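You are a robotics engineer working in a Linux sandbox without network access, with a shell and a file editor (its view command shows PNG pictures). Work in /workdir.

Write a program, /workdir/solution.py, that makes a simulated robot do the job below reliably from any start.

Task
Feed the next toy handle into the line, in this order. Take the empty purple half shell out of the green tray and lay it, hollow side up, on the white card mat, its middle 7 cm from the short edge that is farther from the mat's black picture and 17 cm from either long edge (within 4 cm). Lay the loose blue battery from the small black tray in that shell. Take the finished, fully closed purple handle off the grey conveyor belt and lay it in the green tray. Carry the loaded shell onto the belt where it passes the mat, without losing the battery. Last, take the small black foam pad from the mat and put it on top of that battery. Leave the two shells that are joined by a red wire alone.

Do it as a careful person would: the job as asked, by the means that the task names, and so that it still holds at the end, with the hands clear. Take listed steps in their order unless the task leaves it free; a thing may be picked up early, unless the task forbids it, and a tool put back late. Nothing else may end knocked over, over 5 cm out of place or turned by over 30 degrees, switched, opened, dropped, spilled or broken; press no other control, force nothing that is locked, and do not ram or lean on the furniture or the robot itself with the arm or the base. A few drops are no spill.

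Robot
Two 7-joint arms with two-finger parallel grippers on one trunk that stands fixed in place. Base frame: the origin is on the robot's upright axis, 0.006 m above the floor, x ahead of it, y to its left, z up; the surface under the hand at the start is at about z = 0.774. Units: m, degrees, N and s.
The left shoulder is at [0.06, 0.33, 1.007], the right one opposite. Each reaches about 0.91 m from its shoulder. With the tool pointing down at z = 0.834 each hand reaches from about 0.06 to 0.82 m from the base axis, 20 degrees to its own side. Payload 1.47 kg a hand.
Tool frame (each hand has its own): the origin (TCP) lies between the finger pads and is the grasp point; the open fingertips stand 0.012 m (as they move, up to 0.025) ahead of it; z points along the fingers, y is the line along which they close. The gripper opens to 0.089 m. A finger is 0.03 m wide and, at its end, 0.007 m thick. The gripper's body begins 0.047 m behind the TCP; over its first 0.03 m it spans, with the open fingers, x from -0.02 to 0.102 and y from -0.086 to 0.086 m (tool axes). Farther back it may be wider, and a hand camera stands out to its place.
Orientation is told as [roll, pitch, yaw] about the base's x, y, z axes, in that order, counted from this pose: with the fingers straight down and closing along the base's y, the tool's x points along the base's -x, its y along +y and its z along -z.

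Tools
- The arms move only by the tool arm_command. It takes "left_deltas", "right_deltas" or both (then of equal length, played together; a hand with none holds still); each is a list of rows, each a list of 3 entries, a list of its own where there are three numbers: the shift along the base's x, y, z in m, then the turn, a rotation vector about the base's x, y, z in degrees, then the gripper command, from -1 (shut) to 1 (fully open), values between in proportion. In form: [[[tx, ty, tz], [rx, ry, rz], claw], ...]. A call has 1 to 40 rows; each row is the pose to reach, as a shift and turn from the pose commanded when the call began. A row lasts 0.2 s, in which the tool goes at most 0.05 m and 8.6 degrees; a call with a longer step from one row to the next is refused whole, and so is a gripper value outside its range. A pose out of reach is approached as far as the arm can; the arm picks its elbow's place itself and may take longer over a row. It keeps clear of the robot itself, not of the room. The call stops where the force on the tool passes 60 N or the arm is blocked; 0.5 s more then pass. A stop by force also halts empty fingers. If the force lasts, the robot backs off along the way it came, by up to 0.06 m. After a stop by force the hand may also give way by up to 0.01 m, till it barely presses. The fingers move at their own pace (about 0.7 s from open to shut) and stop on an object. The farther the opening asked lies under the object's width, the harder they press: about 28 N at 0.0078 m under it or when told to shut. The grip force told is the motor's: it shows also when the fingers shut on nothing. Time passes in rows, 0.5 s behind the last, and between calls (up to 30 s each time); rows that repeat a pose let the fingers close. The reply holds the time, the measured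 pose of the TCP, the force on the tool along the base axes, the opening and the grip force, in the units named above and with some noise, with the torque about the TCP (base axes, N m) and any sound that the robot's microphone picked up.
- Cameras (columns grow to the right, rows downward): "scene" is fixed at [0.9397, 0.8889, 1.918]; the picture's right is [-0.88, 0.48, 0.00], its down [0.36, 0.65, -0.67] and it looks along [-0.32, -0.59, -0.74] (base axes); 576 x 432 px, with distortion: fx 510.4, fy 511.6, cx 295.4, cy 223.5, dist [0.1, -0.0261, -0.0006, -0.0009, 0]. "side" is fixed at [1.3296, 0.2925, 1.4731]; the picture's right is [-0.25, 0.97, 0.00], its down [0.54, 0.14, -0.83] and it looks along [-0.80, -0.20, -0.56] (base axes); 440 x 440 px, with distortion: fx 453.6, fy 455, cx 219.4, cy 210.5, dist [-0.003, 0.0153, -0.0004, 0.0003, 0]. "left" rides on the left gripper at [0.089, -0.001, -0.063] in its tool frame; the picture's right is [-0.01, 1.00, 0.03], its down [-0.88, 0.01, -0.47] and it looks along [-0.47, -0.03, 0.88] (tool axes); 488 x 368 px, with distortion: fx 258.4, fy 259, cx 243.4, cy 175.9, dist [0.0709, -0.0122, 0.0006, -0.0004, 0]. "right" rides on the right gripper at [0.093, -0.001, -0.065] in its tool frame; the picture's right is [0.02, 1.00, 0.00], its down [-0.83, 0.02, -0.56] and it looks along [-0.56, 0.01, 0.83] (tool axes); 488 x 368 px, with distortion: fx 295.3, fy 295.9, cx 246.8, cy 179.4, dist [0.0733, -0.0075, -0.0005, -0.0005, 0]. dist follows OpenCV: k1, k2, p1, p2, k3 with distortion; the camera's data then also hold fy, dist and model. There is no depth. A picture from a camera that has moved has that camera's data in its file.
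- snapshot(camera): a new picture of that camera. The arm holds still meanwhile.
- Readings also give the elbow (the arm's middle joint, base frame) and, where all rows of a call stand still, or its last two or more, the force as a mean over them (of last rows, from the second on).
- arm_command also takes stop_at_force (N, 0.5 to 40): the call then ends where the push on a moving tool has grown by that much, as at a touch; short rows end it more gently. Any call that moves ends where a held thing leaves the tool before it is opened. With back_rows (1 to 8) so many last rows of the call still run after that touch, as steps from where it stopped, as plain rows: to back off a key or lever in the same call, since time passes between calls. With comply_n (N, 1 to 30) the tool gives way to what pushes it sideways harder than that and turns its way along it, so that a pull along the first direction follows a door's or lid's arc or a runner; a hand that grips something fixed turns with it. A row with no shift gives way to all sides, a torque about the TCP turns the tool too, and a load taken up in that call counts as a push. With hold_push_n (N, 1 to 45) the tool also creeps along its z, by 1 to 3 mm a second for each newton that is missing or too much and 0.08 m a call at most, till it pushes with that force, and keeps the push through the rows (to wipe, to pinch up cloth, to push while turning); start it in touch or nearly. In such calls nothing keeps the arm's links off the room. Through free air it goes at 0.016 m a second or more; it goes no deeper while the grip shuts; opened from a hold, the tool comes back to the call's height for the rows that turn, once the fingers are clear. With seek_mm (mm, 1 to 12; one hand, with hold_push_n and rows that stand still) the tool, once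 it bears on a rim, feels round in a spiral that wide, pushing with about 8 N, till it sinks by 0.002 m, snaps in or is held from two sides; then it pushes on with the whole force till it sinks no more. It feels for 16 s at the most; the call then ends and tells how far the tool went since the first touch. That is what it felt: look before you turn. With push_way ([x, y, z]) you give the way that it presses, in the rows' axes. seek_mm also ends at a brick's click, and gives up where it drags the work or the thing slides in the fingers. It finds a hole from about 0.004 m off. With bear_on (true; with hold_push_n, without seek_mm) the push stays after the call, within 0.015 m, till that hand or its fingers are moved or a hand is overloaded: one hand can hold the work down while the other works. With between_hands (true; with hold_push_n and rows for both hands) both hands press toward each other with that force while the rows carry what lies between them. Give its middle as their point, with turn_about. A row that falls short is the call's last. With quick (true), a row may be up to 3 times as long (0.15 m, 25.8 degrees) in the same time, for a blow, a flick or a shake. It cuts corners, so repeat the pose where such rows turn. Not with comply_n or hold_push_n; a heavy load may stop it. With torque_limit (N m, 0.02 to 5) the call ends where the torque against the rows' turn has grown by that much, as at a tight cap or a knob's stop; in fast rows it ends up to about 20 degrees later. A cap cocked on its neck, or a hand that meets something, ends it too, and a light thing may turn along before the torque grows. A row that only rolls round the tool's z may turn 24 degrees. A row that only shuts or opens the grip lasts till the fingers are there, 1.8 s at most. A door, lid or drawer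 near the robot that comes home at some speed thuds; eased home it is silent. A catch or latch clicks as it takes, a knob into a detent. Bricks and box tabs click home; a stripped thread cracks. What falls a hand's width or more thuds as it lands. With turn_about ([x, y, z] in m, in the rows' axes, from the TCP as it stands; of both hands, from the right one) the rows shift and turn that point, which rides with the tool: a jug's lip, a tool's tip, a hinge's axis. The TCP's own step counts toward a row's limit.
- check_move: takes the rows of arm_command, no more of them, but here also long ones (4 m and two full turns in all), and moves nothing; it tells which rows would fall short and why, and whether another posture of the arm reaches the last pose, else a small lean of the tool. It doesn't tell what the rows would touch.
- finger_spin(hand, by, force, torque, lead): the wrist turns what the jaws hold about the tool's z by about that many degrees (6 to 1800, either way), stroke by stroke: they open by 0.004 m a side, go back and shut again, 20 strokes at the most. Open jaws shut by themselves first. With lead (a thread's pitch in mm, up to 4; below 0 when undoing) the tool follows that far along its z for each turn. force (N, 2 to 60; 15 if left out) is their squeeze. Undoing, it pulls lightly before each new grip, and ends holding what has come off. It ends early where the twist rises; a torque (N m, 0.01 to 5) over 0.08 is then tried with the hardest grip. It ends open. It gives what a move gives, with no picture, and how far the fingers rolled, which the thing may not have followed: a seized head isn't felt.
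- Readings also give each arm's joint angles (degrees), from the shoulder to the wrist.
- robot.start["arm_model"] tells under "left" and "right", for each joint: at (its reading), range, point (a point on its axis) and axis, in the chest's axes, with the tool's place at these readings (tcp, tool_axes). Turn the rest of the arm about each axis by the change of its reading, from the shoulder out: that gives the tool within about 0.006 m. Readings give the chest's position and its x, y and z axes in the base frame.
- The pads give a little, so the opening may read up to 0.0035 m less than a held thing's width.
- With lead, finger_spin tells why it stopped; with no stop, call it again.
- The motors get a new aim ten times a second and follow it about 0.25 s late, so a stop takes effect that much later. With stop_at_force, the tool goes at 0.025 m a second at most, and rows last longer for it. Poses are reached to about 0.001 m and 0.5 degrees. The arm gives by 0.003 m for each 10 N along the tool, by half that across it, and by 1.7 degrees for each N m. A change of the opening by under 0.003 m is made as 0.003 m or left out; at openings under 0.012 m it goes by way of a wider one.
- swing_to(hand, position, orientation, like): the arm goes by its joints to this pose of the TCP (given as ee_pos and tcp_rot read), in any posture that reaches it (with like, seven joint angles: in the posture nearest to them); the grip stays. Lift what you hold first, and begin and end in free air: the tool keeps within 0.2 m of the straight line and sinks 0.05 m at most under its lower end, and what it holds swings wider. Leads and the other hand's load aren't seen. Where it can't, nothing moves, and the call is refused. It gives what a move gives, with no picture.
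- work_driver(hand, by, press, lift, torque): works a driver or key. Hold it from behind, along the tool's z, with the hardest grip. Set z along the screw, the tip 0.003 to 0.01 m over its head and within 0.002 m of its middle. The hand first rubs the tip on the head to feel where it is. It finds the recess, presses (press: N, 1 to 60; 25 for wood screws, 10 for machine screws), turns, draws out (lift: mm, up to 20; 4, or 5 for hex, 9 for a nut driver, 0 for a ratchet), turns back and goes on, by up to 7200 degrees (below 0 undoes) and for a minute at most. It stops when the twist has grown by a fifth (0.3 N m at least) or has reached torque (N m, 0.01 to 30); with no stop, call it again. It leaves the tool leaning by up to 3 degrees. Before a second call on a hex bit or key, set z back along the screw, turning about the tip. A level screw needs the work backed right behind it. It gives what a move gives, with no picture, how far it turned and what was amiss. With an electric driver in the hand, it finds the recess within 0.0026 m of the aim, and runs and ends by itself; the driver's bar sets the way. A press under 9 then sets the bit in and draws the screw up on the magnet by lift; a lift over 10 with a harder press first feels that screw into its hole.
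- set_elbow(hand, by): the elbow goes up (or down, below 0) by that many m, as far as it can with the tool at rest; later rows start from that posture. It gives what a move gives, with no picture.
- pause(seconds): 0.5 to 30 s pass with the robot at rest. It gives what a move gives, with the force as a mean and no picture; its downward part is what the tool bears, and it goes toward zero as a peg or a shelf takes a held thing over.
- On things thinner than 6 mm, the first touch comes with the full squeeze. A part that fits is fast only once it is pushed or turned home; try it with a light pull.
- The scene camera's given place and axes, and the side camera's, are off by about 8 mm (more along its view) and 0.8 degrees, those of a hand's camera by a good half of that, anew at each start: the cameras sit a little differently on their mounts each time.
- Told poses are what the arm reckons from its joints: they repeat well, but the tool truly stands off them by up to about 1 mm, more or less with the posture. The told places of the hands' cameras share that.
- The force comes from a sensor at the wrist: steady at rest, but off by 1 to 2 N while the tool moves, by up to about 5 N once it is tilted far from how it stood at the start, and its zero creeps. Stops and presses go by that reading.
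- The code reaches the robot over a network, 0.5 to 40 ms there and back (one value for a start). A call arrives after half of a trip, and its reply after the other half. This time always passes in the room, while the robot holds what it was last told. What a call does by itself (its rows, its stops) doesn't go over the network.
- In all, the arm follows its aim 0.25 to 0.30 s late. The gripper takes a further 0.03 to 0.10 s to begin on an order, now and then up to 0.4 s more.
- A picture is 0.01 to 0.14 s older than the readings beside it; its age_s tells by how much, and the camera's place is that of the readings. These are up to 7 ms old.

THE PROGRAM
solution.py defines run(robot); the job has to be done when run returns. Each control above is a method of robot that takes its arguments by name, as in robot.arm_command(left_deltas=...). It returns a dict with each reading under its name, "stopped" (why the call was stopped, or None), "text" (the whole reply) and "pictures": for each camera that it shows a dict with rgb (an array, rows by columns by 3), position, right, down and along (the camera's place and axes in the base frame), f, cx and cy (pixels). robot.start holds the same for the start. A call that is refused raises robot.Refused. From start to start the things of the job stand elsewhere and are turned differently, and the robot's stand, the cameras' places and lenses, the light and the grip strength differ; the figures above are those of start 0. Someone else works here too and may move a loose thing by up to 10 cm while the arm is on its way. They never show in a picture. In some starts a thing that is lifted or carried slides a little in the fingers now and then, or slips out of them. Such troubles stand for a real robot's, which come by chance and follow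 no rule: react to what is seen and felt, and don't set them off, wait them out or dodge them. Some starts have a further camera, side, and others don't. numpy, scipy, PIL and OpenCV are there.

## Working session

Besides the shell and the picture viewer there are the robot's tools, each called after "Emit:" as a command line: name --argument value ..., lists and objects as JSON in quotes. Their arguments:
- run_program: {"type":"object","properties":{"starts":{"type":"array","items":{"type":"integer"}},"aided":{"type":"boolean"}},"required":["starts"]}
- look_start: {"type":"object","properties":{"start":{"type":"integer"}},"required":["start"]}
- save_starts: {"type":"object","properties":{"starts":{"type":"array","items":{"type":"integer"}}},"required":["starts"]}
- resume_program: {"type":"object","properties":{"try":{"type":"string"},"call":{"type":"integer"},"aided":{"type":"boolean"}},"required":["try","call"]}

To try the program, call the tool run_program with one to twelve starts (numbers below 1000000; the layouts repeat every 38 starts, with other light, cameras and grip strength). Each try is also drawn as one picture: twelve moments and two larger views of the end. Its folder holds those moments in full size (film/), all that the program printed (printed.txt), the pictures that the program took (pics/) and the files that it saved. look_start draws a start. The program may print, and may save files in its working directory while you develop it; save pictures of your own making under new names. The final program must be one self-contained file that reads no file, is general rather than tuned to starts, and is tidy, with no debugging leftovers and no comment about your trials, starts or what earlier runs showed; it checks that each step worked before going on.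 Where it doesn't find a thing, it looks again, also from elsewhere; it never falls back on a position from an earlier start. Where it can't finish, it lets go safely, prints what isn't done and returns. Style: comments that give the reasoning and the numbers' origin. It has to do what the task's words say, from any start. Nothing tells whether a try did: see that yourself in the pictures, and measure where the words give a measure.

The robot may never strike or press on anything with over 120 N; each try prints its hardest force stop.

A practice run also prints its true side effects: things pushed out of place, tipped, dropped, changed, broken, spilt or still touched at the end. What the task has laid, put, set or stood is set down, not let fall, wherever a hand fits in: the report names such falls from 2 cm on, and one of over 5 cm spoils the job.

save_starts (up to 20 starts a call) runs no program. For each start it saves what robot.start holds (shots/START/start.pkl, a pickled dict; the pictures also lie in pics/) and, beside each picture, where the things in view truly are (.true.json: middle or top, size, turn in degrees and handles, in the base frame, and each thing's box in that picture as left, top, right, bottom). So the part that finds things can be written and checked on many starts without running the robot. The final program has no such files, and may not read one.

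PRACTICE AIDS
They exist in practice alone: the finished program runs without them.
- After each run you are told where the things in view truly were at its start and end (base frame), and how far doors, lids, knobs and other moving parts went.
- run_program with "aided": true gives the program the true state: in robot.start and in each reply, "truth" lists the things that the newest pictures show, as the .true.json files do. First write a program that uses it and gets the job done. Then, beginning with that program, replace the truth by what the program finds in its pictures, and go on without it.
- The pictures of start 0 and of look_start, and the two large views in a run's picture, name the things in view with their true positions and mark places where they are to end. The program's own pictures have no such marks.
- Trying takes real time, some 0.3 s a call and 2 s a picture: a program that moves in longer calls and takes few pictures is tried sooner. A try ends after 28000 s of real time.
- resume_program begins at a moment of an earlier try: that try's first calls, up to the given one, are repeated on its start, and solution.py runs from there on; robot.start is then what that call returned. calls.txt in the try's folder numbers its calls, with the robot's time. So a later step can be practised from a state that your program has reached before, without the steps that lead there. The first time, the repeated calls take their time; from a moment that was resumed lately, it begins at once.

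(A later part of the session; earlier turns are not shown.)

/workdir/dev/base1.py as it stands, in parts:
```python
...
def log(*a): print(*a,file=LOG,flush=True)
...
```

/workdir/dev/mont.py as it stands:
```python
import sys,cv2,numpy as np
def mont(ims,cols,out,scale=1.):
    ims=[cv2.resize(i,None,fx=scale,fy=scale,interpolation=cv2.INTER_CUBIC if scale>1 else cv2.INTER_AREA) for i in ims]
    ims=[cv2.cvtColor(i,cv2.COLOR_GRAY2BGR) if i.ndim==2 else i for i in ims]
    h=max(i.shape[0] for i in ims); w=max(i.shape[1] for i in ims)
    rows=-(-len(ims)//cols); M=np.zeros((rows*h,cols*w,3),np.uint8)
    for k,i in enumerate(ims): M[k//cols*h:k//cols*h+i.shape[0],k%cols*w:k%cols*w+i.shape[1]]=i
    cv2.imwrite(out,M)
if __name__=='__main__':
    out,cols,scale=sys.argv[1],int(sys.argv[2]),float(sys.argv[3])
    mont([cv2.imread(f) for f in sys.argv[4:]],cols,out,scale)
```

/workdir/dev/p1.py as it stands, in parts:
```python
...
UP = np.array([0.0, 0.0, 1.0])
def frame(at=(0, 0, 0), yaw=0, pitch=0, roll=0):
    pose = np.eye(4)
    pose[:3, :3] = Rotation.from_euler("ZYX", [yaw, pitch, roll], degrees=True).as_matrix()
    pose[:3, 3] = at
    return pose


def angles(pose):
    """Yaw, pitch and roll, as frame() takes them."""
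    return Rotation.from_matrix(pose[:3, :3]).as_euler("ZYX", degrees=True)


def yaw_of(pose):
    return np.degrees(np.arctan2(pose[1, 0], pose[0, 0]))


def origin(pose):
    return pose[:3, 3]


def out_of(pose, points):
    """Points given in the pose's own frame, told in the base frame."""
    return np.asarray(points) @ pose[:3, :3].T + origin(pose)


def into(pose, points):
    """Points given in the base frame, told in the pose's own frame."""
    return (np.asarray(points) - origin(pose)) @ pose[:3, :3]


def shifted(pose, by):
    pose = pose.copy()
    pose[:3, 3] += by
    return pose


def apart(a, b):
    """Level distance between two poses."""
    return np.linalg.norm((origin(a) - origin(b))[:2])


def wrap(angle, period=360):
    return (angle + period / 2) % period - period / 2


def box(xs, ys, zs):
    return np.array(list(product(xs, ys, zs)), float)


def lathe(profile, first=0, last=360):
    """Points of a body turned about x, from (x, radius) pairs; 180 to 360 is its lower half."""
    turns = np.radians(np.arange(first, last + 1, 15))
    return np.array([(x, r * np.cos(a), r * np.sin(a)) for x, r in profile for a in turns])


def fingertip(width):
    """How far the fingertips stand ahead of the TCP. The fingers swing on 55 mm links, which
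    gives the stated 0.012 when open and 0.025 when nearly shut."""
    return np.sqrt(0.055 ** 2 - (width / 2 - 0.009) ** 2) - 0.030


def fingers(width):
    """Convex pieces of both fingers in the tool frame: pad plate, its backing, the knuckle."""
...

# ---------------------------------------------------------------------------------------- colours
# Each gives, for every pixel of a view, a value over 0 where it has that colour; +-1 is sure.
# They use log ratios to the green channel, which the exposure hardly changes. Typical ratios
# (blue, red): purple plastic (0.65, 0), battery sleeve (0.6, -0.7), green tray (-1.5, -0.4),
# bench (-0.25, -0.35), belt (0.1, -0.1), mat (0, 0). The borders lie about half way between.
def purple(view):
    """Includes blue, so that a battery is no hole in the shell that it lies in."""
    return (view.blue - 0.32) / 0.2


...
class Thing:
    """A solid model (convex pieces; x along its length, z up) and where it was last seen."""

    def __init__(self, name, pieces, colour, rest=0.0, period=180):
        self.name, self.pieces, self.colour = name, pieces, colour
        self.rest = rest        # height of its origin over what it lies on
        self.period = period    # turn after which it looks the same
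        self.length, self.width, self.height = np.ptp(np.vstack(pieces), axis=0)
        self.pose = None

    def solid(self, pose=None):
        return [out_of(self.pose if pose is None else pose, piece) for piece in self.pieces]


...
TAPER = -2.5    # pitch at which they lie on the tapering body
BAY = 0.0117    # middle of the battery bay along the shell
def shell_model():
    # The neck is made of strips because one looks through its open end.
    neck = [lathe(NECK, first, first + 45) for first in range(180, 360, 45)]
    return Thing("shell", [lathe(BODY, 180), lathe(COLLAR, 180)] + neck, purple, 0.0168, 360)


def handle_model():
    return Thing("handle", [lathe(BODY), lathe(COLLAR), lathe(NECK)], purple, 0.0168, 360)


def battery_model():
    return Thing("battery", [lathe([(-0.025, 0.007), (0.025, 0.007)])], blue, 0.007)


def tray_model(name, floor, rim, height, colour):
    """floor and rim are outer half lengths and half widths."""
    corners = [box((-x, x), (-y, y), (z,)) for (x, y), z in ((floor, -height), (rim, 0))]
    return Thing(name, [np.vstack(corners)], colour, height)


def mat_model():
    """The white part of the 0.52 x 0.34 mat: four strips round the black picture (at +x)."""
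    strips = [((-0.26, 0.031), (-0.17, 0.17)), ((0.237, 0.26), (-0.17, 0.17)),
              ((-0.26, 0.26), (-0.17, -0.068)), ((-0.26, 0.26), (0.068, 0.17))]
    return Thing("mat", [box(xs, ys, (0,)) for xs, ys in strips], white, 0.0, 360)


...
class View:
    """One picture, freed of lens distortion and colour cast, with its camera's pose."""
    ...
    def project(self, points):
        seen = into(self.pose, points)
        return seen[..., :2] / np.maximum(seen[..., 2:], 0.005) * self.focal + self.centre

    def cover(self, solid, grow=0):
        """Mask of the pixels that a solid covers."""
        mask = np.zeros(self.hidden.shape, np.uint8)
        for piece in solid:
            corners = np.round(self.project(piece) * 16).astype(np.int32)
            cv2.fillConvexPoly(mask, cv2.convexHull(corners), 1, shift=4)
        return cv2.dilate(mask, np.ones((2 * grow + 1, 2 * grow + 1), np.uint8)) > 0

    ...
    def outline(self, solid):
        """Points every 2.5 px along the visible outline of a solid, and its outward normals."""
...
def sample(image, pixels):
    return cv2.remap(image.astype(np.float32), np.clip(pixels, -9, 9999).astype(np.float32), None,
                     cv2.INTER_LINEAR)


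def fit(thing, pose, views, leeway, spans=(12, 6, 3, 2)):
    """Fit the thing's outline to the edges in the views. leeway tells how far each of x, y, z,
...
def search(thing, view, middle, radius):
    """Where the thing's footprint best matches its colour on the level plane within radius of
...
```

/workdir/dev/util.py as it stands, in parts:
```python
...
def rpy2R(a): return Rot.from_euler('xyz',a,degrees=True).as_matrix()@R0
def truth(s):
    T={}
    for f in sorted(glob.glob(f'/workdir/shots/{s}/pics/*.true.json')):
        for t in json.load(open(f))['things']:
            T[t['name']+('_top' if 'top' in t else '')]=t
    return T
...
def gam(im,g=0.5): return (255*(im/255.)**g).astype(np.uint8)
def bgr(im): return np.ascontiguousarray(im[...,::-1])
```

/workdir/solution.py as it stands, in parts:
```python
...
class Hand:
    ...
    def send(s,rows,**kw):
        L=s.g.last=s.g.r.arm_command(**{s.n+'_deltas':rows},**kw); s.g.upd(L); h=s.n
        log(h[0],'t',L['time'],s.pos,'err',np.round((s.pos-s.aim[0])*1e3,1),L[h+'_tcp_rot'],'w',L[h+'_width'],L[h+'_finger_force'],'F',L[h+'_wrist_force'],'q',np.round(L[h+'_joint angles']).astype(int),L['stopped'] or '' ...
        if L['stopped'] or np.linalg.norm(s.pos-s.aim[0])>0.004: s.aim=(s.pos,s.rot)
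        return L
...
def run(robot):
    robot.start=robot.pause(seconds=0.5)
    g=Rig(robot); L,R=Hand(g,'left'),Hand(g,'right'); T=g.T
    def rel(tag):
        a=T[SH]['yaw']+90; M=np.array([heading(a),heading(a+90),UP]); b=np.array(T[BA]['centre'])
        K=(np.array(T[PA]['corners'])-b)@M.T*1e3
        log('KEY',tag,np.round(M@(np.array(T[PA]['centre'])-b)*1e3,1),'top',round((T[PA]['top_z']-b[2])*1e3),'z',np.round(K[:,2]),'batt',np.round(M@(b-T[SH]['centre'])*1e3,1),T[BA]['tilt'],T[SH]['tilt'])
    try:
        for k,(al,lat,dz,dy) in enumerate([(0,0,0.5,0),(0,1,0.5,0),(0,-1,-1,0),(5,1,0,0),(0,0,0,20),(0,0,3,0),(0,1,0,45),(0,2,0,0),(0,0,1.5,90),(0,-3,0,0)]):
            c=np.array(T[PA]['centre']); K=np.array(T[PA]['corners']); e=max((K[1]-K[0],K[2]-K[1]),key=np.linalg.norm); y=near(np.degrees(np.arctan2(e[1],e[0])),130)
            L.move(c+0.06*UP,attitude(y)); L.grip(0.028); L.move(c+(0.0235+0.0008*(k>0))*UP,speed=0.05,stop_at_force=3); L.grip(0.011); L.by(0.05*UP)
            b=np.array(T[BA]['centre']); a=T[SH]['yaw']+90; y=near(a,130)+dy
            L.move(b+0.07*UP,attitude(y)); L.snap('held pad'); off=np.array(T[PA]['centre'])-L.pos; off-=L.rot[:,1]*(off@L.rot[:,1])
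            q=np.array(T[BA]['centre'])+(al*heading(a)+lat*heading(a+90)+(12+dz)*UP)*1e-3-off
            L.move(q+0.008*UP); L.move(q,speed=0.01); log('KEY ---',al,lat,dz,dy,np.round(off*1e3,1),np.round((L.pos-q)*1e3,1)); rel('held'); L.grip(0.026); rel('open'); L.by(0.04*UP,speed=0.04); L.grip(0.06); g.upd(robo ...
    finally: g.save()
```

```bash
cd /workdir && cat > tmp/t2.py <<'EOF'
import sys; sys.path.insert(0,'dev')
from util import *
from p1 import *
import time
def tool(d,h):
    T=np.eye(4); T[:3,:3]=rpy2R(d[h+'_tcp_rot']); T[:3,3]=d[h+'_ee_pos']; return T
def calibrate(d,h,cut=0.025):
    v=View(d['pictures'][h]); T=tool(d,h); w=d[h+'_width']
    ends=[np.maximum(p,(-1,-1,fingertip(w)-cut)) for p in fingers(w)[:4]]
    th=Thing('f',[into(v.pose,out_of(T,p)) for p in ends],dark)
    P,q=fit(th,v.pose,[v],np.array([.004]*3+[.45]*3)*LW,(28,16,8,4,2,2))
    cast=np.median(v.rgb[v.light>-0.15],axis=0)
    return np.linalg.inv(P)@v.pose,cast/cast.mean(),q
LW=.5
def view(d,h,cal):
    v=View(d['pictures'][h],*cal[h][:2]); v.hidden|=v.cover([out_of(tool(d,h),p) for p in fingers(d[h+'_width'])],3); return v
def draw(v,things):
    im=bgr(gam(np.clip(v.rgb,0,255),.7)); im[v.hidden]=im[v.hidden]//2+(0,0,100); im=cv2.resize(im,None,fx=2,fy=2,interpolation=cv2.INTER_CUBIC)
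    for th,P in things:
        for p in v.project(v.outline(th.solid(P))[0]): cv2.circle(im,tuple(np.round((p*2+.5)*16).astype(int)),12,(0,255,255),-1,shift=4)
    return im
if __name__=='__main__':
  sh,ha,ba=shell_model(),handle_model(),battery_model(); ims=[]
  for s in (1,3,2):
    L=pickle.load(open(f'runs/007_start{s}/log.pkl','rb')); z0=truth(s)['card mat_top']['top'][2]
    cal={h:calibrate(L[i][2],h) for h,i in(('left',10),('right',23))}
    for h in cal: print(s,h,origin(cal[h][0])*1e3,angles(cal[h][0]),cal[h][1],cal[h][2])
    for i,(h,tag,d) in enumerate(L):
        T={t['name']:t for t in d['truth']}; v=view(d,h,cal); dr=[]
        for th,n,tags in((sh,'spare back shell',('shell','loaded')),(ha,'finished handle number eleven',('handle',)),(ba,'spare battery',('battery','loaded'))):
            if tag not in tags or n not in T: continue
            t=time.time(); c=np.array(T[n]['centre']); f=search(th,v,np.r_[c[:2]+.01,z0+th.rest],0.04); m,P=f[0]
            P0=P@frame(pitch=TAPER*(th is not ba))
            P,q=fit(th,P0,[v],np.array([.01,.01,.001 if tag!='loaded' or th is sh else .005,10,1 if th is not ba else 10,10]))
            e=into(P,c)*-1e3
            print(s,i,tag,th.name,'m %.2f q %.2f'%(m,q),'init',np.round(into(P0,c)*-1e3),'err',np.round(e,1),'yaw %.1f'%wrap(yaw_of(P)-T[n]['yaw']-90,th.period),np.round(angles(P)[1:]),T[n]['tilt'],'%.2fs'%(time.time()-t)); dr.append((th,P))
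        if dr and s==1: ims.append(draw(v,dr))
  mont(ims[:12],4,'tmp/a.png',.5)
EOF
python3 tmp/t2.py
```

```text
1 left [-2.6061 -2.7347 -1.1204] [-0.1027  0.0709  0.0176] [1.0588 1.0017 0.9395] 0.7327188940092166
1 right [1.6671 0.1207 4.2086] [ 0.1465 -0.0181  0.0068] [1.0281 1.0149 0.9571] 0.7068965517241379
1 26 shell shell m 0.74 q 0.94 init [ 7. -0.  9.] err [0.1 0.7 9.3] yaw -0.5 [-4.  0.] 2 0.05s
1 27 shell shell m 0.74 q 0.84 init [ 3. -1.  9.] err [ 0.2 -0.3 10.8] yaw -0.8 [-5. -5.] 2 0.05s
1 28 shell shell m 0.74 q 0.83 init [-1. -1.  9.] err [ 0.7 -1.1 11.3] yaw -0.1 [-5. -2.] 2 0.05s
1 31 shell shell m 0.75 q 0.95 init [-1. -1.  9.] err [0.3 0.3 9.5] yaw 0.4 [-4.  2.] 2 0.07s
1 32 shell shell m 0.74 q 0.98 init [ 3. -1.  9.] err [0.5 0.3 8.8] yaw 0.3 [-4.  1.] 2 0.06s
1 33 battery battery m 0.67 q 0.98 init [-1.  0. -1.] err [ 0.   0.4 -0.9] yaw -0.2 [-1.  1.] 0 0.02s
1 34 battery battery m 0.74 q 0.94 init [-1.  0. -1.] err [-2.6  0.3 -0.1] yaw -0.4 [-9.  1.] 0 0.03s
1 39 loaded shell m 0.77 q 0.95 init [ 3. -1.  9.] err [-0.   0.4  9.5] yaw 0.5 [-3.  2.] 2 0.07s
1 39 loaded battery m 0.66 q 0.89 init [-7.  2. -3.] err [0.8 0.4 1.2] yaw -0.0 [-5. -0.] 9 0.02s
1 40 loaded shell m 0.77 q 0.98 init [ 3. -1.  9.] err [0.  0.4 9.1] yaw 0.5 [-3.  1.] 2 0.06s
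1 40 loaded battery m 0.59 q 0.92 init [-1.  0. -2.] err [-0.2  0.4  0.1] yaw 0.4 [-2.  1.] 1 0.02s
1 41 loaded shell m 0.70 q 0.97 init [-1. -1.  9.] err [0.3 0.4 9.9] yaw 0.7 [-2.  3.] 2 0.06s
1 41 loaded battery m 0.70 q 0.95 init [-1.  2. -2.] err [1.8 1.  4. ] yaw -0.1 [-8.  2.] 2 0.03s
1 42 loaded shell m 0.78 q 0.77 init [ 3. -1.  9.] err [-0.7  0.3  8.9] yaw -0.3 [-4. -5.] 2 0.05s
1 42 loaded battery m 0.49 q 0.92 init [-1.  4. -2.] err [-0.2 -0.8  3.1] yaw 1.9 [2. 0.] 2 0.02s
1 43 loaded shell m 0.74 q 0.86 init [-1.  2.  9.] err [-1.6 -0.2  8.4] yaw 1.8 [-5.  5.] 2 0.05s
1 43 loaded battery m 0.52 q 0.97 init [ 2.  1. -2.] err [-0.3 -3.2  3. ] yaw -0.1 [ 0. -1.] 3 0.03s
1 44 handle handle m 0.68 q 0.99 init [-2. -1.  2.] err [-2.7  0.1 -0.5] yaw 0.2 [ -3. -10.] 2 0.06s
1 45 handle handle m 0.62 q 0.78 init [ 7. -0.  2.] err [3.3 0.2 1.3] yaw 0.2 [-3. -2.] 2 0.05s
1 48 handle handle m 0.57 q 0.99 init [-1. -1. -1.] err [-3.   0.3 -1.2] yaw 0.2 [-3.  2.] 2 0.05s
1 49 loaded shell m 0.79 q 0.96 init [ 3. -1.  9.] err [-0.5 -0.1 11. ] yaw -0.5 [-4. -0.] 2 0.07s
1 49 loaded battery m 0.68 q 0.89 init [-4.  0. -3.] err [-1.8 -0.5  1.2] yaw -0.9 [-11.   0.] 8 0.02s
1 50 loaded shell m 0.79 q 0.91 init [ 3. -1.  9.] err [-0.1 -0.  10.3] yaw -0.5 [-3. -0.] 2 0.06s
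1 50 loaded battery m 0.67 q 0.92 init [-8.  0. -3.] err [-1.7  0.4  2.3] yaw -0.8 [-11.  -0.] 4 0.02s
1 52 loaded shell m 0.80 q 0.89 init [ 9. -0. 11.] err [ 0.7  0.3 11.3] yaw 0.1 [-3.  0.] 2 0.06s
1 52 loaded battery m 0.67 q 0.92 init [-1. -0. -0.] err [ 1.  -1.3  2.9] yaw -0.0 [ 12. -18.] 0 0.04s
1 53 loaded shell m 0.76 q 0.83 init [ 6. -1. 12.] err [-1.5 -2.1  8.4] yaw -0.0 [ -3. -13.] 2 0.06s
1 53 loaded battery m 0.65 q 0.95 init [ 3. -1. -0.] err [ 2.2 -0.2  2.2] yaw -0.5 [15. -0.] 0 0.02s
3 left [-1.2476 -1.4687 -6.2502] [0.0927 0.0605 0.0096] [1.0173 0.9847 0.998 ] 0.82
3 right [-0.2878  0.6347  2.1808] [-0.3032  0.1636  0.0039] [1.0401 1.0065 0.9534] 0.7081545064377682
3 26 shell shell m 0.73 q 0.87 init [2. 1. 9.] err [-0.3  0.6  9.8] yaw -0.2 [-1.  1.] 2 0.05s
3 27 shell shell m 0.65 q 0.71 init [ 5. -0.  9.] err [ 2.6  6.8 15.4] yaw -0.3 [ 4. 24.] 2 0.06s
3 28 shell shell m 0.65 q 0.79 init [2. 1. 9.] err [ 1.7 -5.1 14.1] yaw 0.2 [  3. -14.] 2 0.05s
3 31 shell shell m 0.75 q 0.92 init [ 2.  1. 10.] err [-0.4  0.5 11.6] yaw -0.4 [-1. -1.] 2 0.07s
3 32 shell shell m 0.78 q 0.97 init [-2.  1. 10.] err [-1.2 -0.3 12. ] yaw -0.5 [-0. -1.] 2 0.08s
3 33 battery battery m 0.78 q 0.94 init [ 0.  0. -0.] err [ 0.5  0.1 -0. ] yaw -0.9 [-5.  0.] 0 0.02s
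3 34 battery battery m 0.73 q 0.93 init [-3. -0. -0.] err [-3.2 -0.2  0.5] yaw -0.7 [-10.   0.] 0 0.02s
3 39 loaded shell m 0.75 q 0.96 init [ 5.  1. 10.] err [-3.1 -0.1 11.9] yaw -0.3 [-2. -0.] 2 0.06s
3 39 loaded battery m 0.67 q 0.90 init [-5.  1. -2.] err [-1.4  0.2  2.7] yaw -1.2 [-13.   1.] 1 0.02s
3 40 loaded shell m 0.75 q 0.97 init [-6. -2. 10.] err [-2.9 -0.7 12.2] yaw -0.3 [-2. -0.] 2 0.05s
3 40 loaded battery m 0.65 q 0.95 init [-4.  1. -2.] err [0.9 0.7 1.4] yaw -0.9 [-9.  1.] 1 0.02s
3 41 loaded shell m 0.77 q 0.96 init [-6. -2. 10.] err [-0.2 -0.4 12. ] yaw -0.1 [-3. -0.] 2 0.08s
3 41 loaded battery m 0.74 q 0.97 init [-3.  0. -2.] err [1.  0.6 2.3] yaw -0.9 [-7.  0.] 1 0.02s
3 42 loaded shell m 0.79 q 0.80 init [ 2.  1. 10.] err [-2.1  0.   8.9] yaw 2.2 [-5.  4.] 2 0.05s
3 42 loaded battery m 0.50 q 0.94 init [-2.  3. -2.] err [-0.2 -1.7  1.8] yaw 0.1 [1. 0.] 1 0.02s
3 43 loaded shell m 0.78 q 0.89 init [-2. -2. 10.] err [0.8 0.4 8.2] yaw -0.3 [-3. -1.] 2 0.05s
3 43 loaded battery m 0.50 q 0.89 init [ 1. -3. -2.] err [-0.8  2.2  2.4] yaw -0.9 [ 1. -1.] 1 0.03s
3 44 handle handle m 0.62 q 0.98 init [4. 1. 3.] err [-3.4  0.9  0. ] yaw -0.3 [-3. -9.] 2 0.05s
3 45 handle handle m 0.50 q 1.00 init [4. 1. 3.] err [-3.5  0.1 -1.1] yaw -0.3 [ -3. -12.] 2 0.07s
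3 48 handle handle m 0.53 q 1.00 init [ 3.  2. -0.] err [-3.1  1.  -0.2] yaw -0.1 [-2.  0.] 2 0.05s
3 49 loaded shell m 0.79 q 0.95 init [ 2.  1. 10.] err [-1.1 -0.4 12.9] yaw 0.2 [-0.  1.] 2 0.08s
3 49 loaded battery m 0.70 q 1.00 init [-4.  1. -2.] err [1.3 0.6 2.1] yaw -0.2 [-7. -0.] 1 0.02s
3 50 loaded shell m 0.75 q 0.92 init [ 2.  1. 10.] err [-0.1 -0.3 12.2] yaw 0.2 [-1.  2.] 2 0.07s
3 50 loaded battery m 0.69 q 0.88 init [-4.  1. -2.] err [-1.7  0.6  2.4] yaw 0.1 [-13.   0.] 1 0.02s
3 52 loaded shell m 0.72 q 0.92 init [ 3.  1. 12.] err [ 0.9  0.9 11.7] yaw 0.6 [-1.  1.] 2 0.06s
3 52 loaded battery m 0.75 q 0.93 init [3. 1. 1.] err [0.8 1.2 4.5] yaw 0.6 [13.  0.] 4 0.02s
3 53 loaded shell m 0.76 q 0.82 init [ 3.  1. 12.] err [0.4 3.6 8. ] yaw 0.4 [-3. 17.] 2 0.06s
3 53 loaded battery m 0.70 q 0.94 init [2. 1. 1.] err [0.6 1.2 3.8] yaw 0.5 [16.  0.] 4 0.02s
2 left [-0.4009  2.0216 -5.645 ] [-0.0376 -0.0016 -0.0013] [1.0072 0.9879 1.0049] 0.7058823529411765
2 right [ 4.0738 -0.2841 -4.4915] [0.212  0.0033 0.0055] [1.0212 0.9894 0.9894] 0.7122641509433962
2 26 shell shell m 0.73 q 0.93 init [-1. -1.  9.] err [ 0.9 -0.1  8.7] yaw -0.1 [-4. -6.] 2 0.05s
2 27 shell shell m 0.72 q 0.77 init [-1. -1.  9.] err [ 1.1 -0.1 10. ] yaw -0.2 [-4. -1.] 2 0.05s
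2 28 shell shell m 0.41 q 0.32 init [ -2.  -1. -29.] err [ -8.3  -3.6 -29. ] yaw -1.7 [-3.  9.] 4 0.05s
2 31 shell shell m 0.42 q 0.38 init [ -0.  24. -35.] err [-71.8   1.8 -36. ] yaw 172.0 [-5. 23.] 21 0.09s
2 32 shell shell m 0.22 q 0.14 init [  22.   44. -116.] err [  26.3   51.  -115.2] yaw -93.5 [-3. -1.] 21 0.05s
2 33 battery battery m 0.65 q 1.00 init [-4. -1. -0.] err [-1.9 -0.2  0.4] yaw 0.4 [ 0. -1.] 0 0.03s
2 34 battery battery m 0.72 q 0.98 init [-4. -1. -0.] err [-4.6 -0.1  4.7] yaw -0.0 [ 5. -2.] 0 0.03s
2 39 loaded shell m 0.38 q 0.38 init [ 33. -34. -44.] err [ 23.8 -34.  -44.9] yaw 7.4 [-3. -1.] 18 0.05s
2 39 loaded battery m 0.67 q 1.00 init [-4. -1. -0.] err [-4.3 -1.2  5.5] yaw 0.7 [5. 1.] 10 0.02s
2 40 loaded shell m 0.23 q 0.13 init [  17.   33. -124.] err [  18.9   32.8 -125.4] yaw -78.4 [-3.  0.] 18 0.05s
2 40 loaded battery m 0.58 q 1.00 init [-3. -1. -0.] err [-4.9 -1.7  7.4] yaw 0.6 [ 8. -0.] 10 0.02s
2 41 loaded shell m 0.33 q 0.40 init [ -1. -29. -56.] err [ -4.1 -29.8 -56.6] yaw -27.7 [-3. -1.] 35 0.05s
2 41 loaded battery m 0.68 q 1.00 init [-3. -1. -0.] err [-2.4 -0.8  5.2] yaw -0.2 [9. 0.] 10 0.03s
2 42 loaded shell m 0.35 q 0.37 init [-11. -21. -60.] err [-14.8 -25.7 -58.5] yaw -2.9 [-2.  3.] 18 0.05s
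2 42 loaded battery m 0.43 q 0.95 init [-2. -5. -0.] err [-1.4  1.9  3. ] yaw -4.0 [ 6. -2.] 10 0.03s
2 43 loaded shell m 0.44 q 0.72 init [-15. -44. -59.] err [-17.8 -57.  -48.3] yaw 1.6 [-1. 12.] 18 0.05s
2 43 loaded battery m 0.56 q 0.96 init [-0. -0. -0.] err [ 1.5 -1.9  4.1] yaw -4.8 [-10.   1.] 10 0.03s
2 44 handle handle m 0.72 q 0.99 init [-2.  0.  3.] err [-3.5 -0.7  2.8] yaw -0.4 [ -6. -14.] 2 0.06s
2 45 handle handle m 0.67 q 0.98 init [-2.  0.  3.] err [-4.7  0.   0.5] yaw -0.3 [-4. 21.] 2 0.05s
2 48 handle handle m 0.00 q 0.00 init [-27. -27.   4.] err [-27.3 -27.4   4. ] yaw 135.0 [-2.  0.] 135 0.03s
2 49 loaded shell m 0.72 q 0.89 init [-1. -1.  9.] err [-0.4  1.9  8.9] yaw 0.0 [-5.  8.] 2 0.06s
2 49 loaded battery m 0.18 q 0.00 init [15. 36. -0.] err [15.3 36.3 -0. ] yaw 1.0 [0. 0.] 10 0.01s
2 50 loaded shell m 0.73 q 0.80 init [-1.  3.  9.] err [-0.4  0.6  9.2] yaw -0.1 [-4. -2.] 2 0.05s
2 50 loaded battery m 0.00 q 0.00 init [-29. -29.  -0.] err [-29.2 -29.2  -0. ] yaw 26.0 [0. 0.] 10 0.00s
2 52 loaded shell m 0.74 q 0.84 init [ 2. -1. 10.] err [ 0.2 -0.8  9.4] yaw -0.2 [-1. -6.] 5 0.06s
2 52 loaded battery m 0.00 q 0.00 init [-29. -29.  -2.] err [-29.2 -29.2  -2. ] yaw -29.0 [0. 0.] 9 0.01s
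2 53 loaded shell m 0.68 q 0.85 init [ 2. -1. 10.] err [ 0.8 -3.7  8.9] yaw -0.7 [ -2. -23.] 5 0.06s
2 53 loaded battery m 0.00 q 0.00 init [-29. -29.  -2.] err [-29.2 -29.2  -2. ] yaw -29.0 [0. 0.] 9 0.00s
```

View /workdir/tmp/a.png

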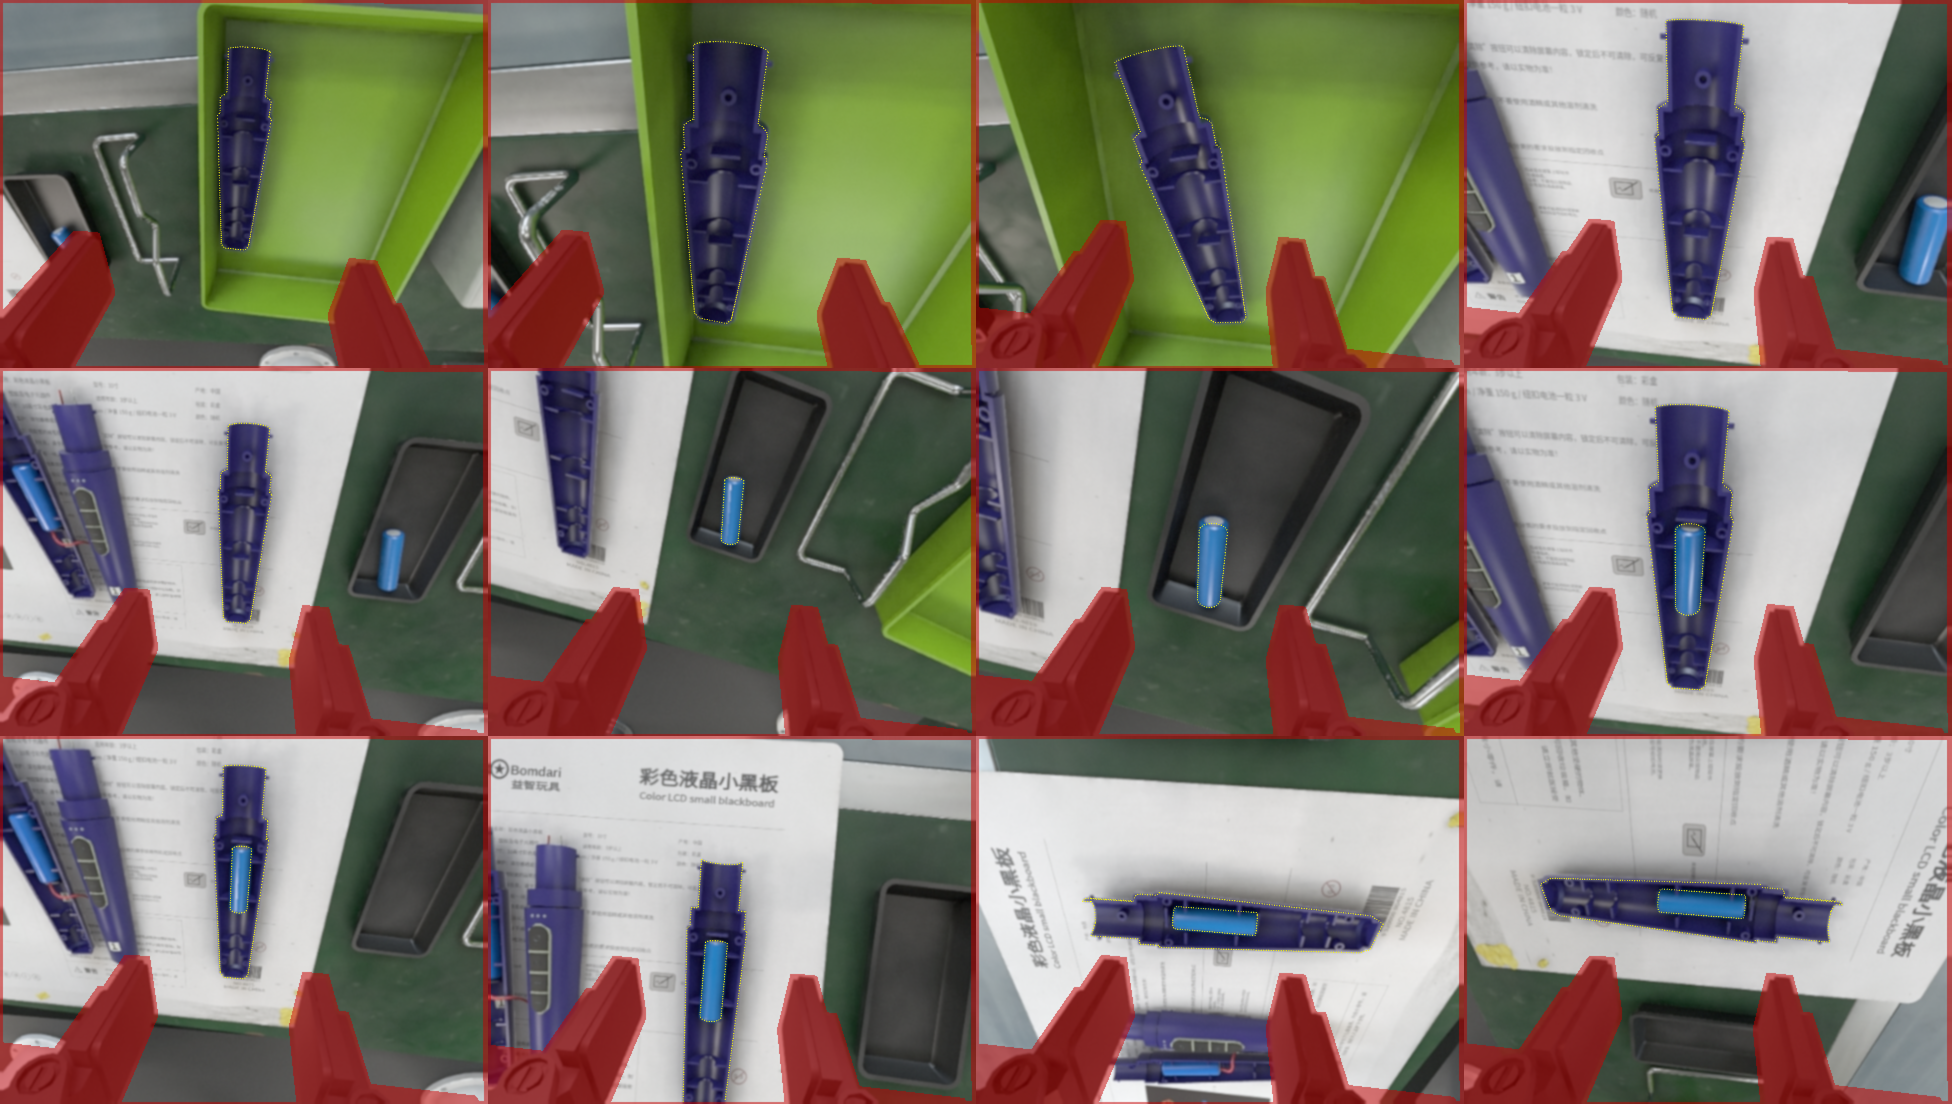

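```bash
cd /workdir && cat > tmp/t3.py <<'EOF'
from t2 import *
ba=battery_model(); ims=[]
for s in (1,3):
    L=pickle.load(open(f'runs/007_start{s}/log.pkl','rb')); z0=truth(s)['card mat_top']['top'][2]
    cal={h:calibrate(L[i][2],h) for h,i in(('left',10),('right',23))}
    for i in (33,34,35,37,39,40,50,53):
        h,tag,d=L[i]; T={t['name']:t for t in d['truth']}['spare battery']; v=view(d,h,cal)
        P=frame(T['centre'],T['yaw']+90); c=v.project(origin(P)).astype(int)
        im=bgr(gam(np.clip(v.rgb,0,255),.8)); im=cv2.resize(im,None,fx=4,fy=4,interpolation=cv2.INTER_CUBIC)
        for p in v.project(v.outline(ba.solid(P))[0]): cv2.circle(im,tuple(np.round((p*4+1.5)*16).astype(int)),14,(0,255,255),-1,shift=4)
        ims.append(cv2.getRectSubPix(im,(220,520),(float(c[0]*4),float(c[1]*4))))
mont(ims,8,'tmp/b.png',1)
EOF
PYTHONPATH=tmp python3 tmp/t3.py
```

```text
Traceback (most recent call last):
  File "/workdir/tmp/t3.py", line 1, in <module>
    from t2 import *
  File "/workdir/tmp/t2.py", line 2, in <module>
    from util import *
  File "/workdir/dev/util.py", line 1, in <module>
    import numpy as np, pickle, json, glob, cv2, sys
ModuleNotFoundError: No module named 'cv2'
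```

View /workdir/tmp/b.png

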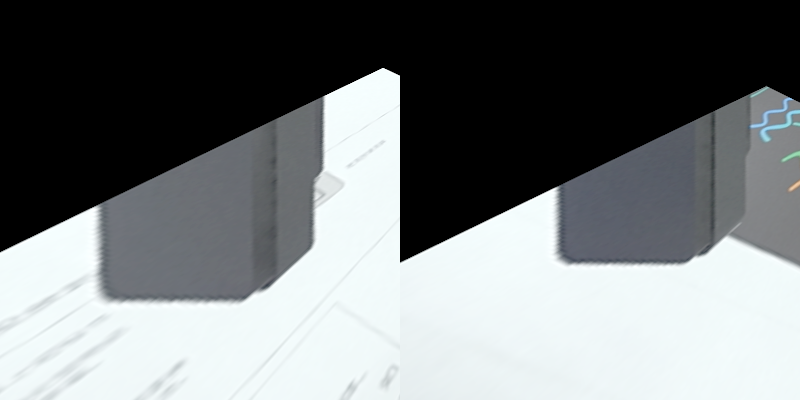

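```bash
cd /workdir && python3 tmp/t3.py
```

```text
(no output)
```

View /workdir/tmp/b.png

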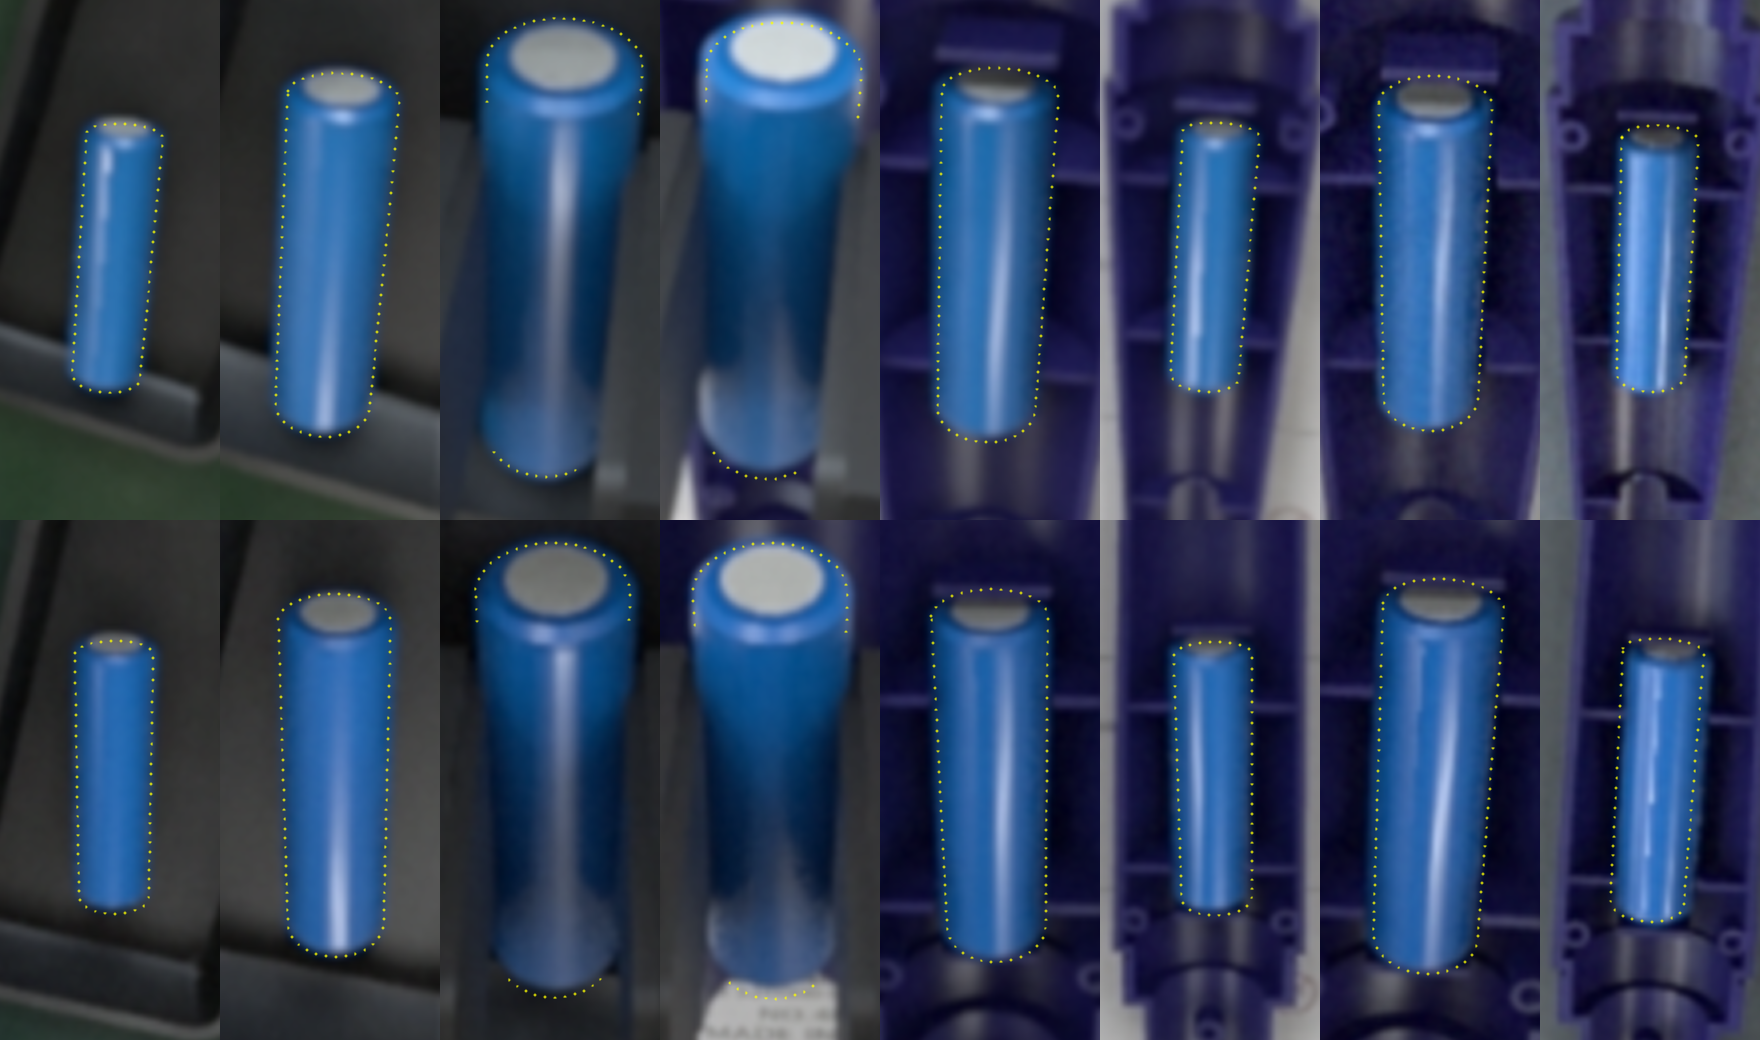

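```bash
cd /workdir && python3 - <<'EOF'
s=open('dev/p1.py').read()
a=s.index('def fingertip(width):'); b=s.index('# ---------------------------------------------------------------------------------------- colours')
s=s[:a]+s[b:]
s=s.replace('''    return Thing("battery", [lathe([(-0.025, 0.007), (0.025, 0.007)])], blue, 0.007)''','''    # An AA cell, 14 x 50 mm. Only the upper part of the sleeve is modelled, as strips, so that
    # the outline runs where the blue meets the bare end cap.
    end = [(0.0238, 0.007), (0.025, 0.0058), (0.025, 0.0046)]
    sleeve = end + [(-x, r) for x, r in end]
    return Thing("battery", [lathe(sleeve, a, a + 30) for a in range(-30, 210, 30)], blue, 0.007)''')
s=s.replace('''    def __init__(self, name, pieces, colour, rest=0.0, period=180):''','''    def __init__(self, name, pieces, colour, rest=0.0, period=180, pitch=0.0):''')
s=s.replace('''        self.period = period    # turn after which it looks the same
''','''        self.period = period    # turn after which it looks the same
        self.pitch = pitch      # how it slopes when it lies on level ground
''')
s=s.replace('purple, 0.0168, 360)','purple, 0.0168, 360, TAPER)')
s=s.replace('''def tray_model(''','''def pad_model():
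    return Thing("pad", [box((-0.0175, 0.0175), (-0.007, 0.007), (-0.005, 0.005))], black, 0.005)


def tray_model(''')
open('dev/p1.py','w').write(s)
EOF
cat > dev/p2.py <<'EOF'


# ------------------------------------------------------------------------------------------ hands
# A hand's pose has its origin at the TCP, x toward the hand camera, y along the closing line and
# z back along the fingers. So frame(at, yaw) is a hand that points straight down.

OPEN = 0.089
TOUCH = 3       # N; over the 1 to 2 N by which the reading is off while the tool moves
HOUSING = [box((-0.020, 0.102), (-0.086, 0.086), (0.047, 0.077)),
           box((-0.045, 0.115), (-0.086, 0.086), (0.077, 0.250))]


class Mishap(Exception):
    """Something went otherwise than planned; the step starts over with a fresh look."""


def fingertip(width):
    """How far the fingertips stand ahead of the TCP. The fingers swing on 55 mm links, which
    gives the stated 0.012 when open and 0.025 when nearly shut."""
    return np.sqrt(0.055 ** 2 - (width / 2 - 0.009) ** 2) - 0.030


def fingers(width):
    """Both fingers as boxes: pad plates, their backings, the knuckles."""
    tip, face = -fingertip(width), width / 2
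    pieces = [box((-0.015, 0.015), (face, face + 0.0073), (tip + 0.001, tip + 0.040)),
              box((-0.0074, 0.0074), (face, face + 0.014), (tip + 0.011, tip + 0.045)),
              box((-0.018, 0.018), (face, face + 0.033), (tip + 0.042, tip + 0.070))]
    return [piece * (1, side, 1) for piece in pieces for side in (-1, 1)]


def tips_at(at, yaw, lean, width):
    """Hand pose with the fingertips over at and their lowest corner at its height. A lean raises
    the camera and draws the wrist back, which lengthens the reach."""
    middle = np.asarray(at) + 0.015 * np.sin(np.radians(lean)) * UP
    return frame(middle, yaw, -lean) @ frame(fingertip(width) * UP)


def room(pose, width, points):
    """Distance from the gripper to the nearest of the points."""
    own = into(pose, points)
    return min(np.maximum(piece.min(0) - own, own - piece.max(0)).max(axis=1).min()
               for piece in fingers(width) + HOUSING)


class Hand:
    def __init__(self, robot, name):
        side = 1 if name == "left" else -1
        self.robot, self.name = robot, name
        self.shoulder = np.array([0.06, 0.33 * side, 1.007])
        self.home = frame(self.shoulder + (0.22, 0.32 * side, 0.04))    # out of the other's way
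        self.note(robot.start)
        self.aim, self.opening = self.pose, self.width
        # The last joint tells which way round the wrist is wound; the arms are mirror images.
        self.heading = self.unwound(self.pose, side * robot.start[name + "_joint angles"][6])
        self.mount_error, self.cast = np.eye(4), 1.0
        self.load = None    # the thing held
        self.mount = np.linalg.inv(self.pose) @ self.see().pose

    def note(self, reply):
        roll, pitch, yaw = reply[self.name + "_tcp_rot"]
        self.pose = frame(reply[self.name + "_ee_pos"], yaw, pitch, roll) @ frame(yaw=180)
        self.width = reply[self.name + "_width"]
        self.squeeze = reply[self.name + "_finger_force"]

    def holds(self):
        """Empty fingers either meet, or rest at the opening asked without any force."""
        return self.width > 0.005 and self.width > self.opening - 0.001 and self.squeeze > 0.6

    def wrist(self, pose):
        return out_of(pose, 0.247 * UP) - self.shoulder

    def unwound(self, pose, twist=0):
        """The pose's yaw, give or take full turns, nearest to that twist against the arm."""
        x, y, _ = self.wrist(pose)
        straight = np.degrees(np.arctan2(y, x)) + twist
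        return straight + wrap(yaw_of(pose) - straight)

    def reaches(self, pose):
        """From the arm's link lengths: the wrist's pivot is 0.247 behind the TCP and 0.076 beside
        the tool's axis, and can be 0.16 to 0.64 from the shoulder. Margins are kept to that, to
        the first joint's axis, and to the end of the last joint, where the elbow would swing."""
        wrist = self.wrist(pose)
        x, y, z = wrist @ pose[:3, :3]
        stretch = np.hypot(np.hypot(x, y) - 0.076, z)
        return (0.19 < stretch < 0.627 and np.hypot(*wrist[:2]) > 0.19 and wrist[0] > 0.12
                and abs(np.degrees(np.arctan2(y, x))) < 130)

    def send(self, poses, **options):
        claw = min(2 * self.opening / OPEN - 1, 1.0)
        rows = [[(origin(pose) - origin(self.aim)).tolist(),
                 Rotation.from_matrix(pose[:3, :3] @ self.aim[:3, :3].T)
                 .as_rotvec(degrees=True).tolist(), claw] for pose in poses]
        # The last row is repeated because the arm follows its aim late.
        reply = self.robot.arm_command(**{self.name + "_deltas": rows + rows[-1:]}, **options)
        self.note(reply)
        arrived = (not reply["stopped"]
                   and np.linalg.norm(origin(self.pose) - origin(poses[-1])) < 0.005)
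        self.aim = poses[-1] if arrived else self.pose
        self.heading += wrap(yaw_of(self.aim) - self.heading)
        if self.load and not self.holds():
            lost, self.load = self.load, None
            lost.pose = self.pose
            raise Mishap(f"the {lost.name} slipped out of the fingers")
        return arrived

    def move(self, goal, speed=0.2, touch=None):
        """Go straight to the goal. With touch, stop at that force; tells whether it got there."""
        options = {"stop_at_force": touch} if touch else {}
        first = np.r_[origin(self.aim), self.heading, angles(self.aim)[1:]]
        way = np.r_[origin(goal), self.unwound(goal), angles(goal)[1:]] - first
        # A row lasts 0.2 s and may turn 8.6 degrees; 20 rows keep a call under half a turn.
        count = int(max(np.linalg.norm(way[:3]) / (0.2 * speed), np.abs(way[3:]).sum() / 8)) + 1
        rows = [frame(row[:3], *row[3:]) for row in np.linspace(first, first + way, count + 1)[1:]]
        arrived = all(self.send(rows[k:k + 20], **options) for k in range(0, count, 20))
        if not arrived and not touch:
            raise Mishap(f"the {self.name} arm was held up")
        return arrived

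    def rise(self, by, speed=0.1):
        self.move(shifted(self.aim, by * UP), speed)

    def grip(self, opening):
        if abs(opening - self.opening) > 0.001:
            self.opening = opening
            self.send([self.aim])

    def see(self):
        picture = self.robot.snapshot(camera=self.name)["pictures"][self.name]
        view = View(picture, self.mount_error, self.cast)
        view.hidden |= view.cover([out_of(self.pose, piece) for piece in fingers(self.width)], 3)
        return view

    def calibrate(self):
        """The camera's told place is some 4 mm and 0.5 degrees off, too much for the battery bay.
        Over the white mat, the outline of the hand's own fingertips shows by how much, and the
        mat itself shows the colour cast. Tells whether the outline was found."""
        view = View(self.robot.snapshot(camera=self.name)["pictures"][self.name])
        ends = [np.minimum(piece, (1, 1, 0.025 - fingertip(self.width)))
                for piece in fingers(self.width)[:4]]
        tips = Thing("fingertips", [into(view.pose, out_of(self.pose, end)) for end in ends], dark)
        seen, share = fit(tips, view.pose, [view], np.repeat([0.002, 0.25], 3), (28, 16, 8, 4, 2, 2))
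        paper = np.median(view.rgb[view.light > -0.15], axis=0)
        self.mount_error, self.cast = np.linalg.inv(seen) @ view.pose, paper / paper.mean()
        return share > 0.55
EOF
cat > dev/p3.py <<'EOF'


# -------------------------------------------------------------------------------------------- job

SHELL_SPOT = (-0.26 + 0.07, 0, 0)   # in the mat's frame: 7 cm from the edge away from the picture
MAT_EDGE = 0.17                     # from the mat's middle line to a long edge
TRAVEL = 0.11   # TCP over the bench: tips and load then clear the tray wall and the wire rest
HOVER = 0.045   # over a grasp, where the camera sees all of the thing between the fingers
TRIES = 7


class Grip:
    """How a thing is taken: openings to come down, hold and let go with, and the hand poses to
    choose from, best first, in a level frame on the ground under the thing."""

    def __init__(self, width, wide, hold, loose, shifts=(0,), leans=(0, 15, 30), skews=(0,)):
        self.width, self.wide, self.hold, self.loose = width, wide, hold, loose
        choices = sorted(product(shifts, leans, skews, (0, 180)),
                         key=lambda c: 700 * abs(c[0] - shifts[0]) + c[1] + 2 * abs(c[2]))
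        # The tips stop 2.7 mm over the ground: clear of it, yet under the battery's widest line.
        # Skewed jaws swing the thing into line as they close, so it is then held without skew.
        self.poses = [[tips_at((shift, 0, 0.0027), flip + turn, lean, width) for turn in (skew, 0)]
                      for shift, lean, skew, flip in choices]


class Job:
    def __init__(self, robot):
        self.robot = robot
        self.hands = [Hand(robot, "left"), Hand(robot, "right")]     # the one at work comes first
        self.level = self.belt_level = 0.774    # as told, until they are measured
        self.mat, self.pad = mat_model(), pad_model()
        self.shell, self.handle, self.battery = shell_model(), handle_model(), battery_model()
        self.tray = tray_model("green tray", (0.120, 0.080), (0.126, 0.086), 0.043, green)
        self.dish = tray_model("black tray", (0.055, 0.023), (0.0635, 0.032), 0.016, black)
        self.wired = np.zeros((0, 3))   # points of the two shells that are to be left alone
        self.belt_spots = []
        self.grips = {
            self.shell: Grip(0.036, 0.052, 0, 0.046, (0.005, -0.015, 0.025)),
            # 21 mm just fits into the black tray; 17 mm frees the cell inside the shell's rim.
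            self.battery: Grip(0.014, 0.021, 0, 0.017),
            self.handle: Grip(0.035, 0.070, 0, 0.050, (0, -0.02, -0.04),
                              (0, 15, 25, 35, 43, 50), (0, -15, 15, -30, 30)),
            # The foam is only squeezed by a quarter, so that it doesn't spring off when freed.
            self.pad: Grip(0.014, 0.040, 0.011, 0.026)}

    # ---- where things are

    def ground(self, pose):
        """The level frame on the ground under a pose."""
        on_belt = self.mat.pose is not None and self.beyond_mat(pose) > 0
        return frame((*origin(pose)[:2], self.belt_level if on_belt else self.level), yaw_of(pose))

    def belt_frame(self):
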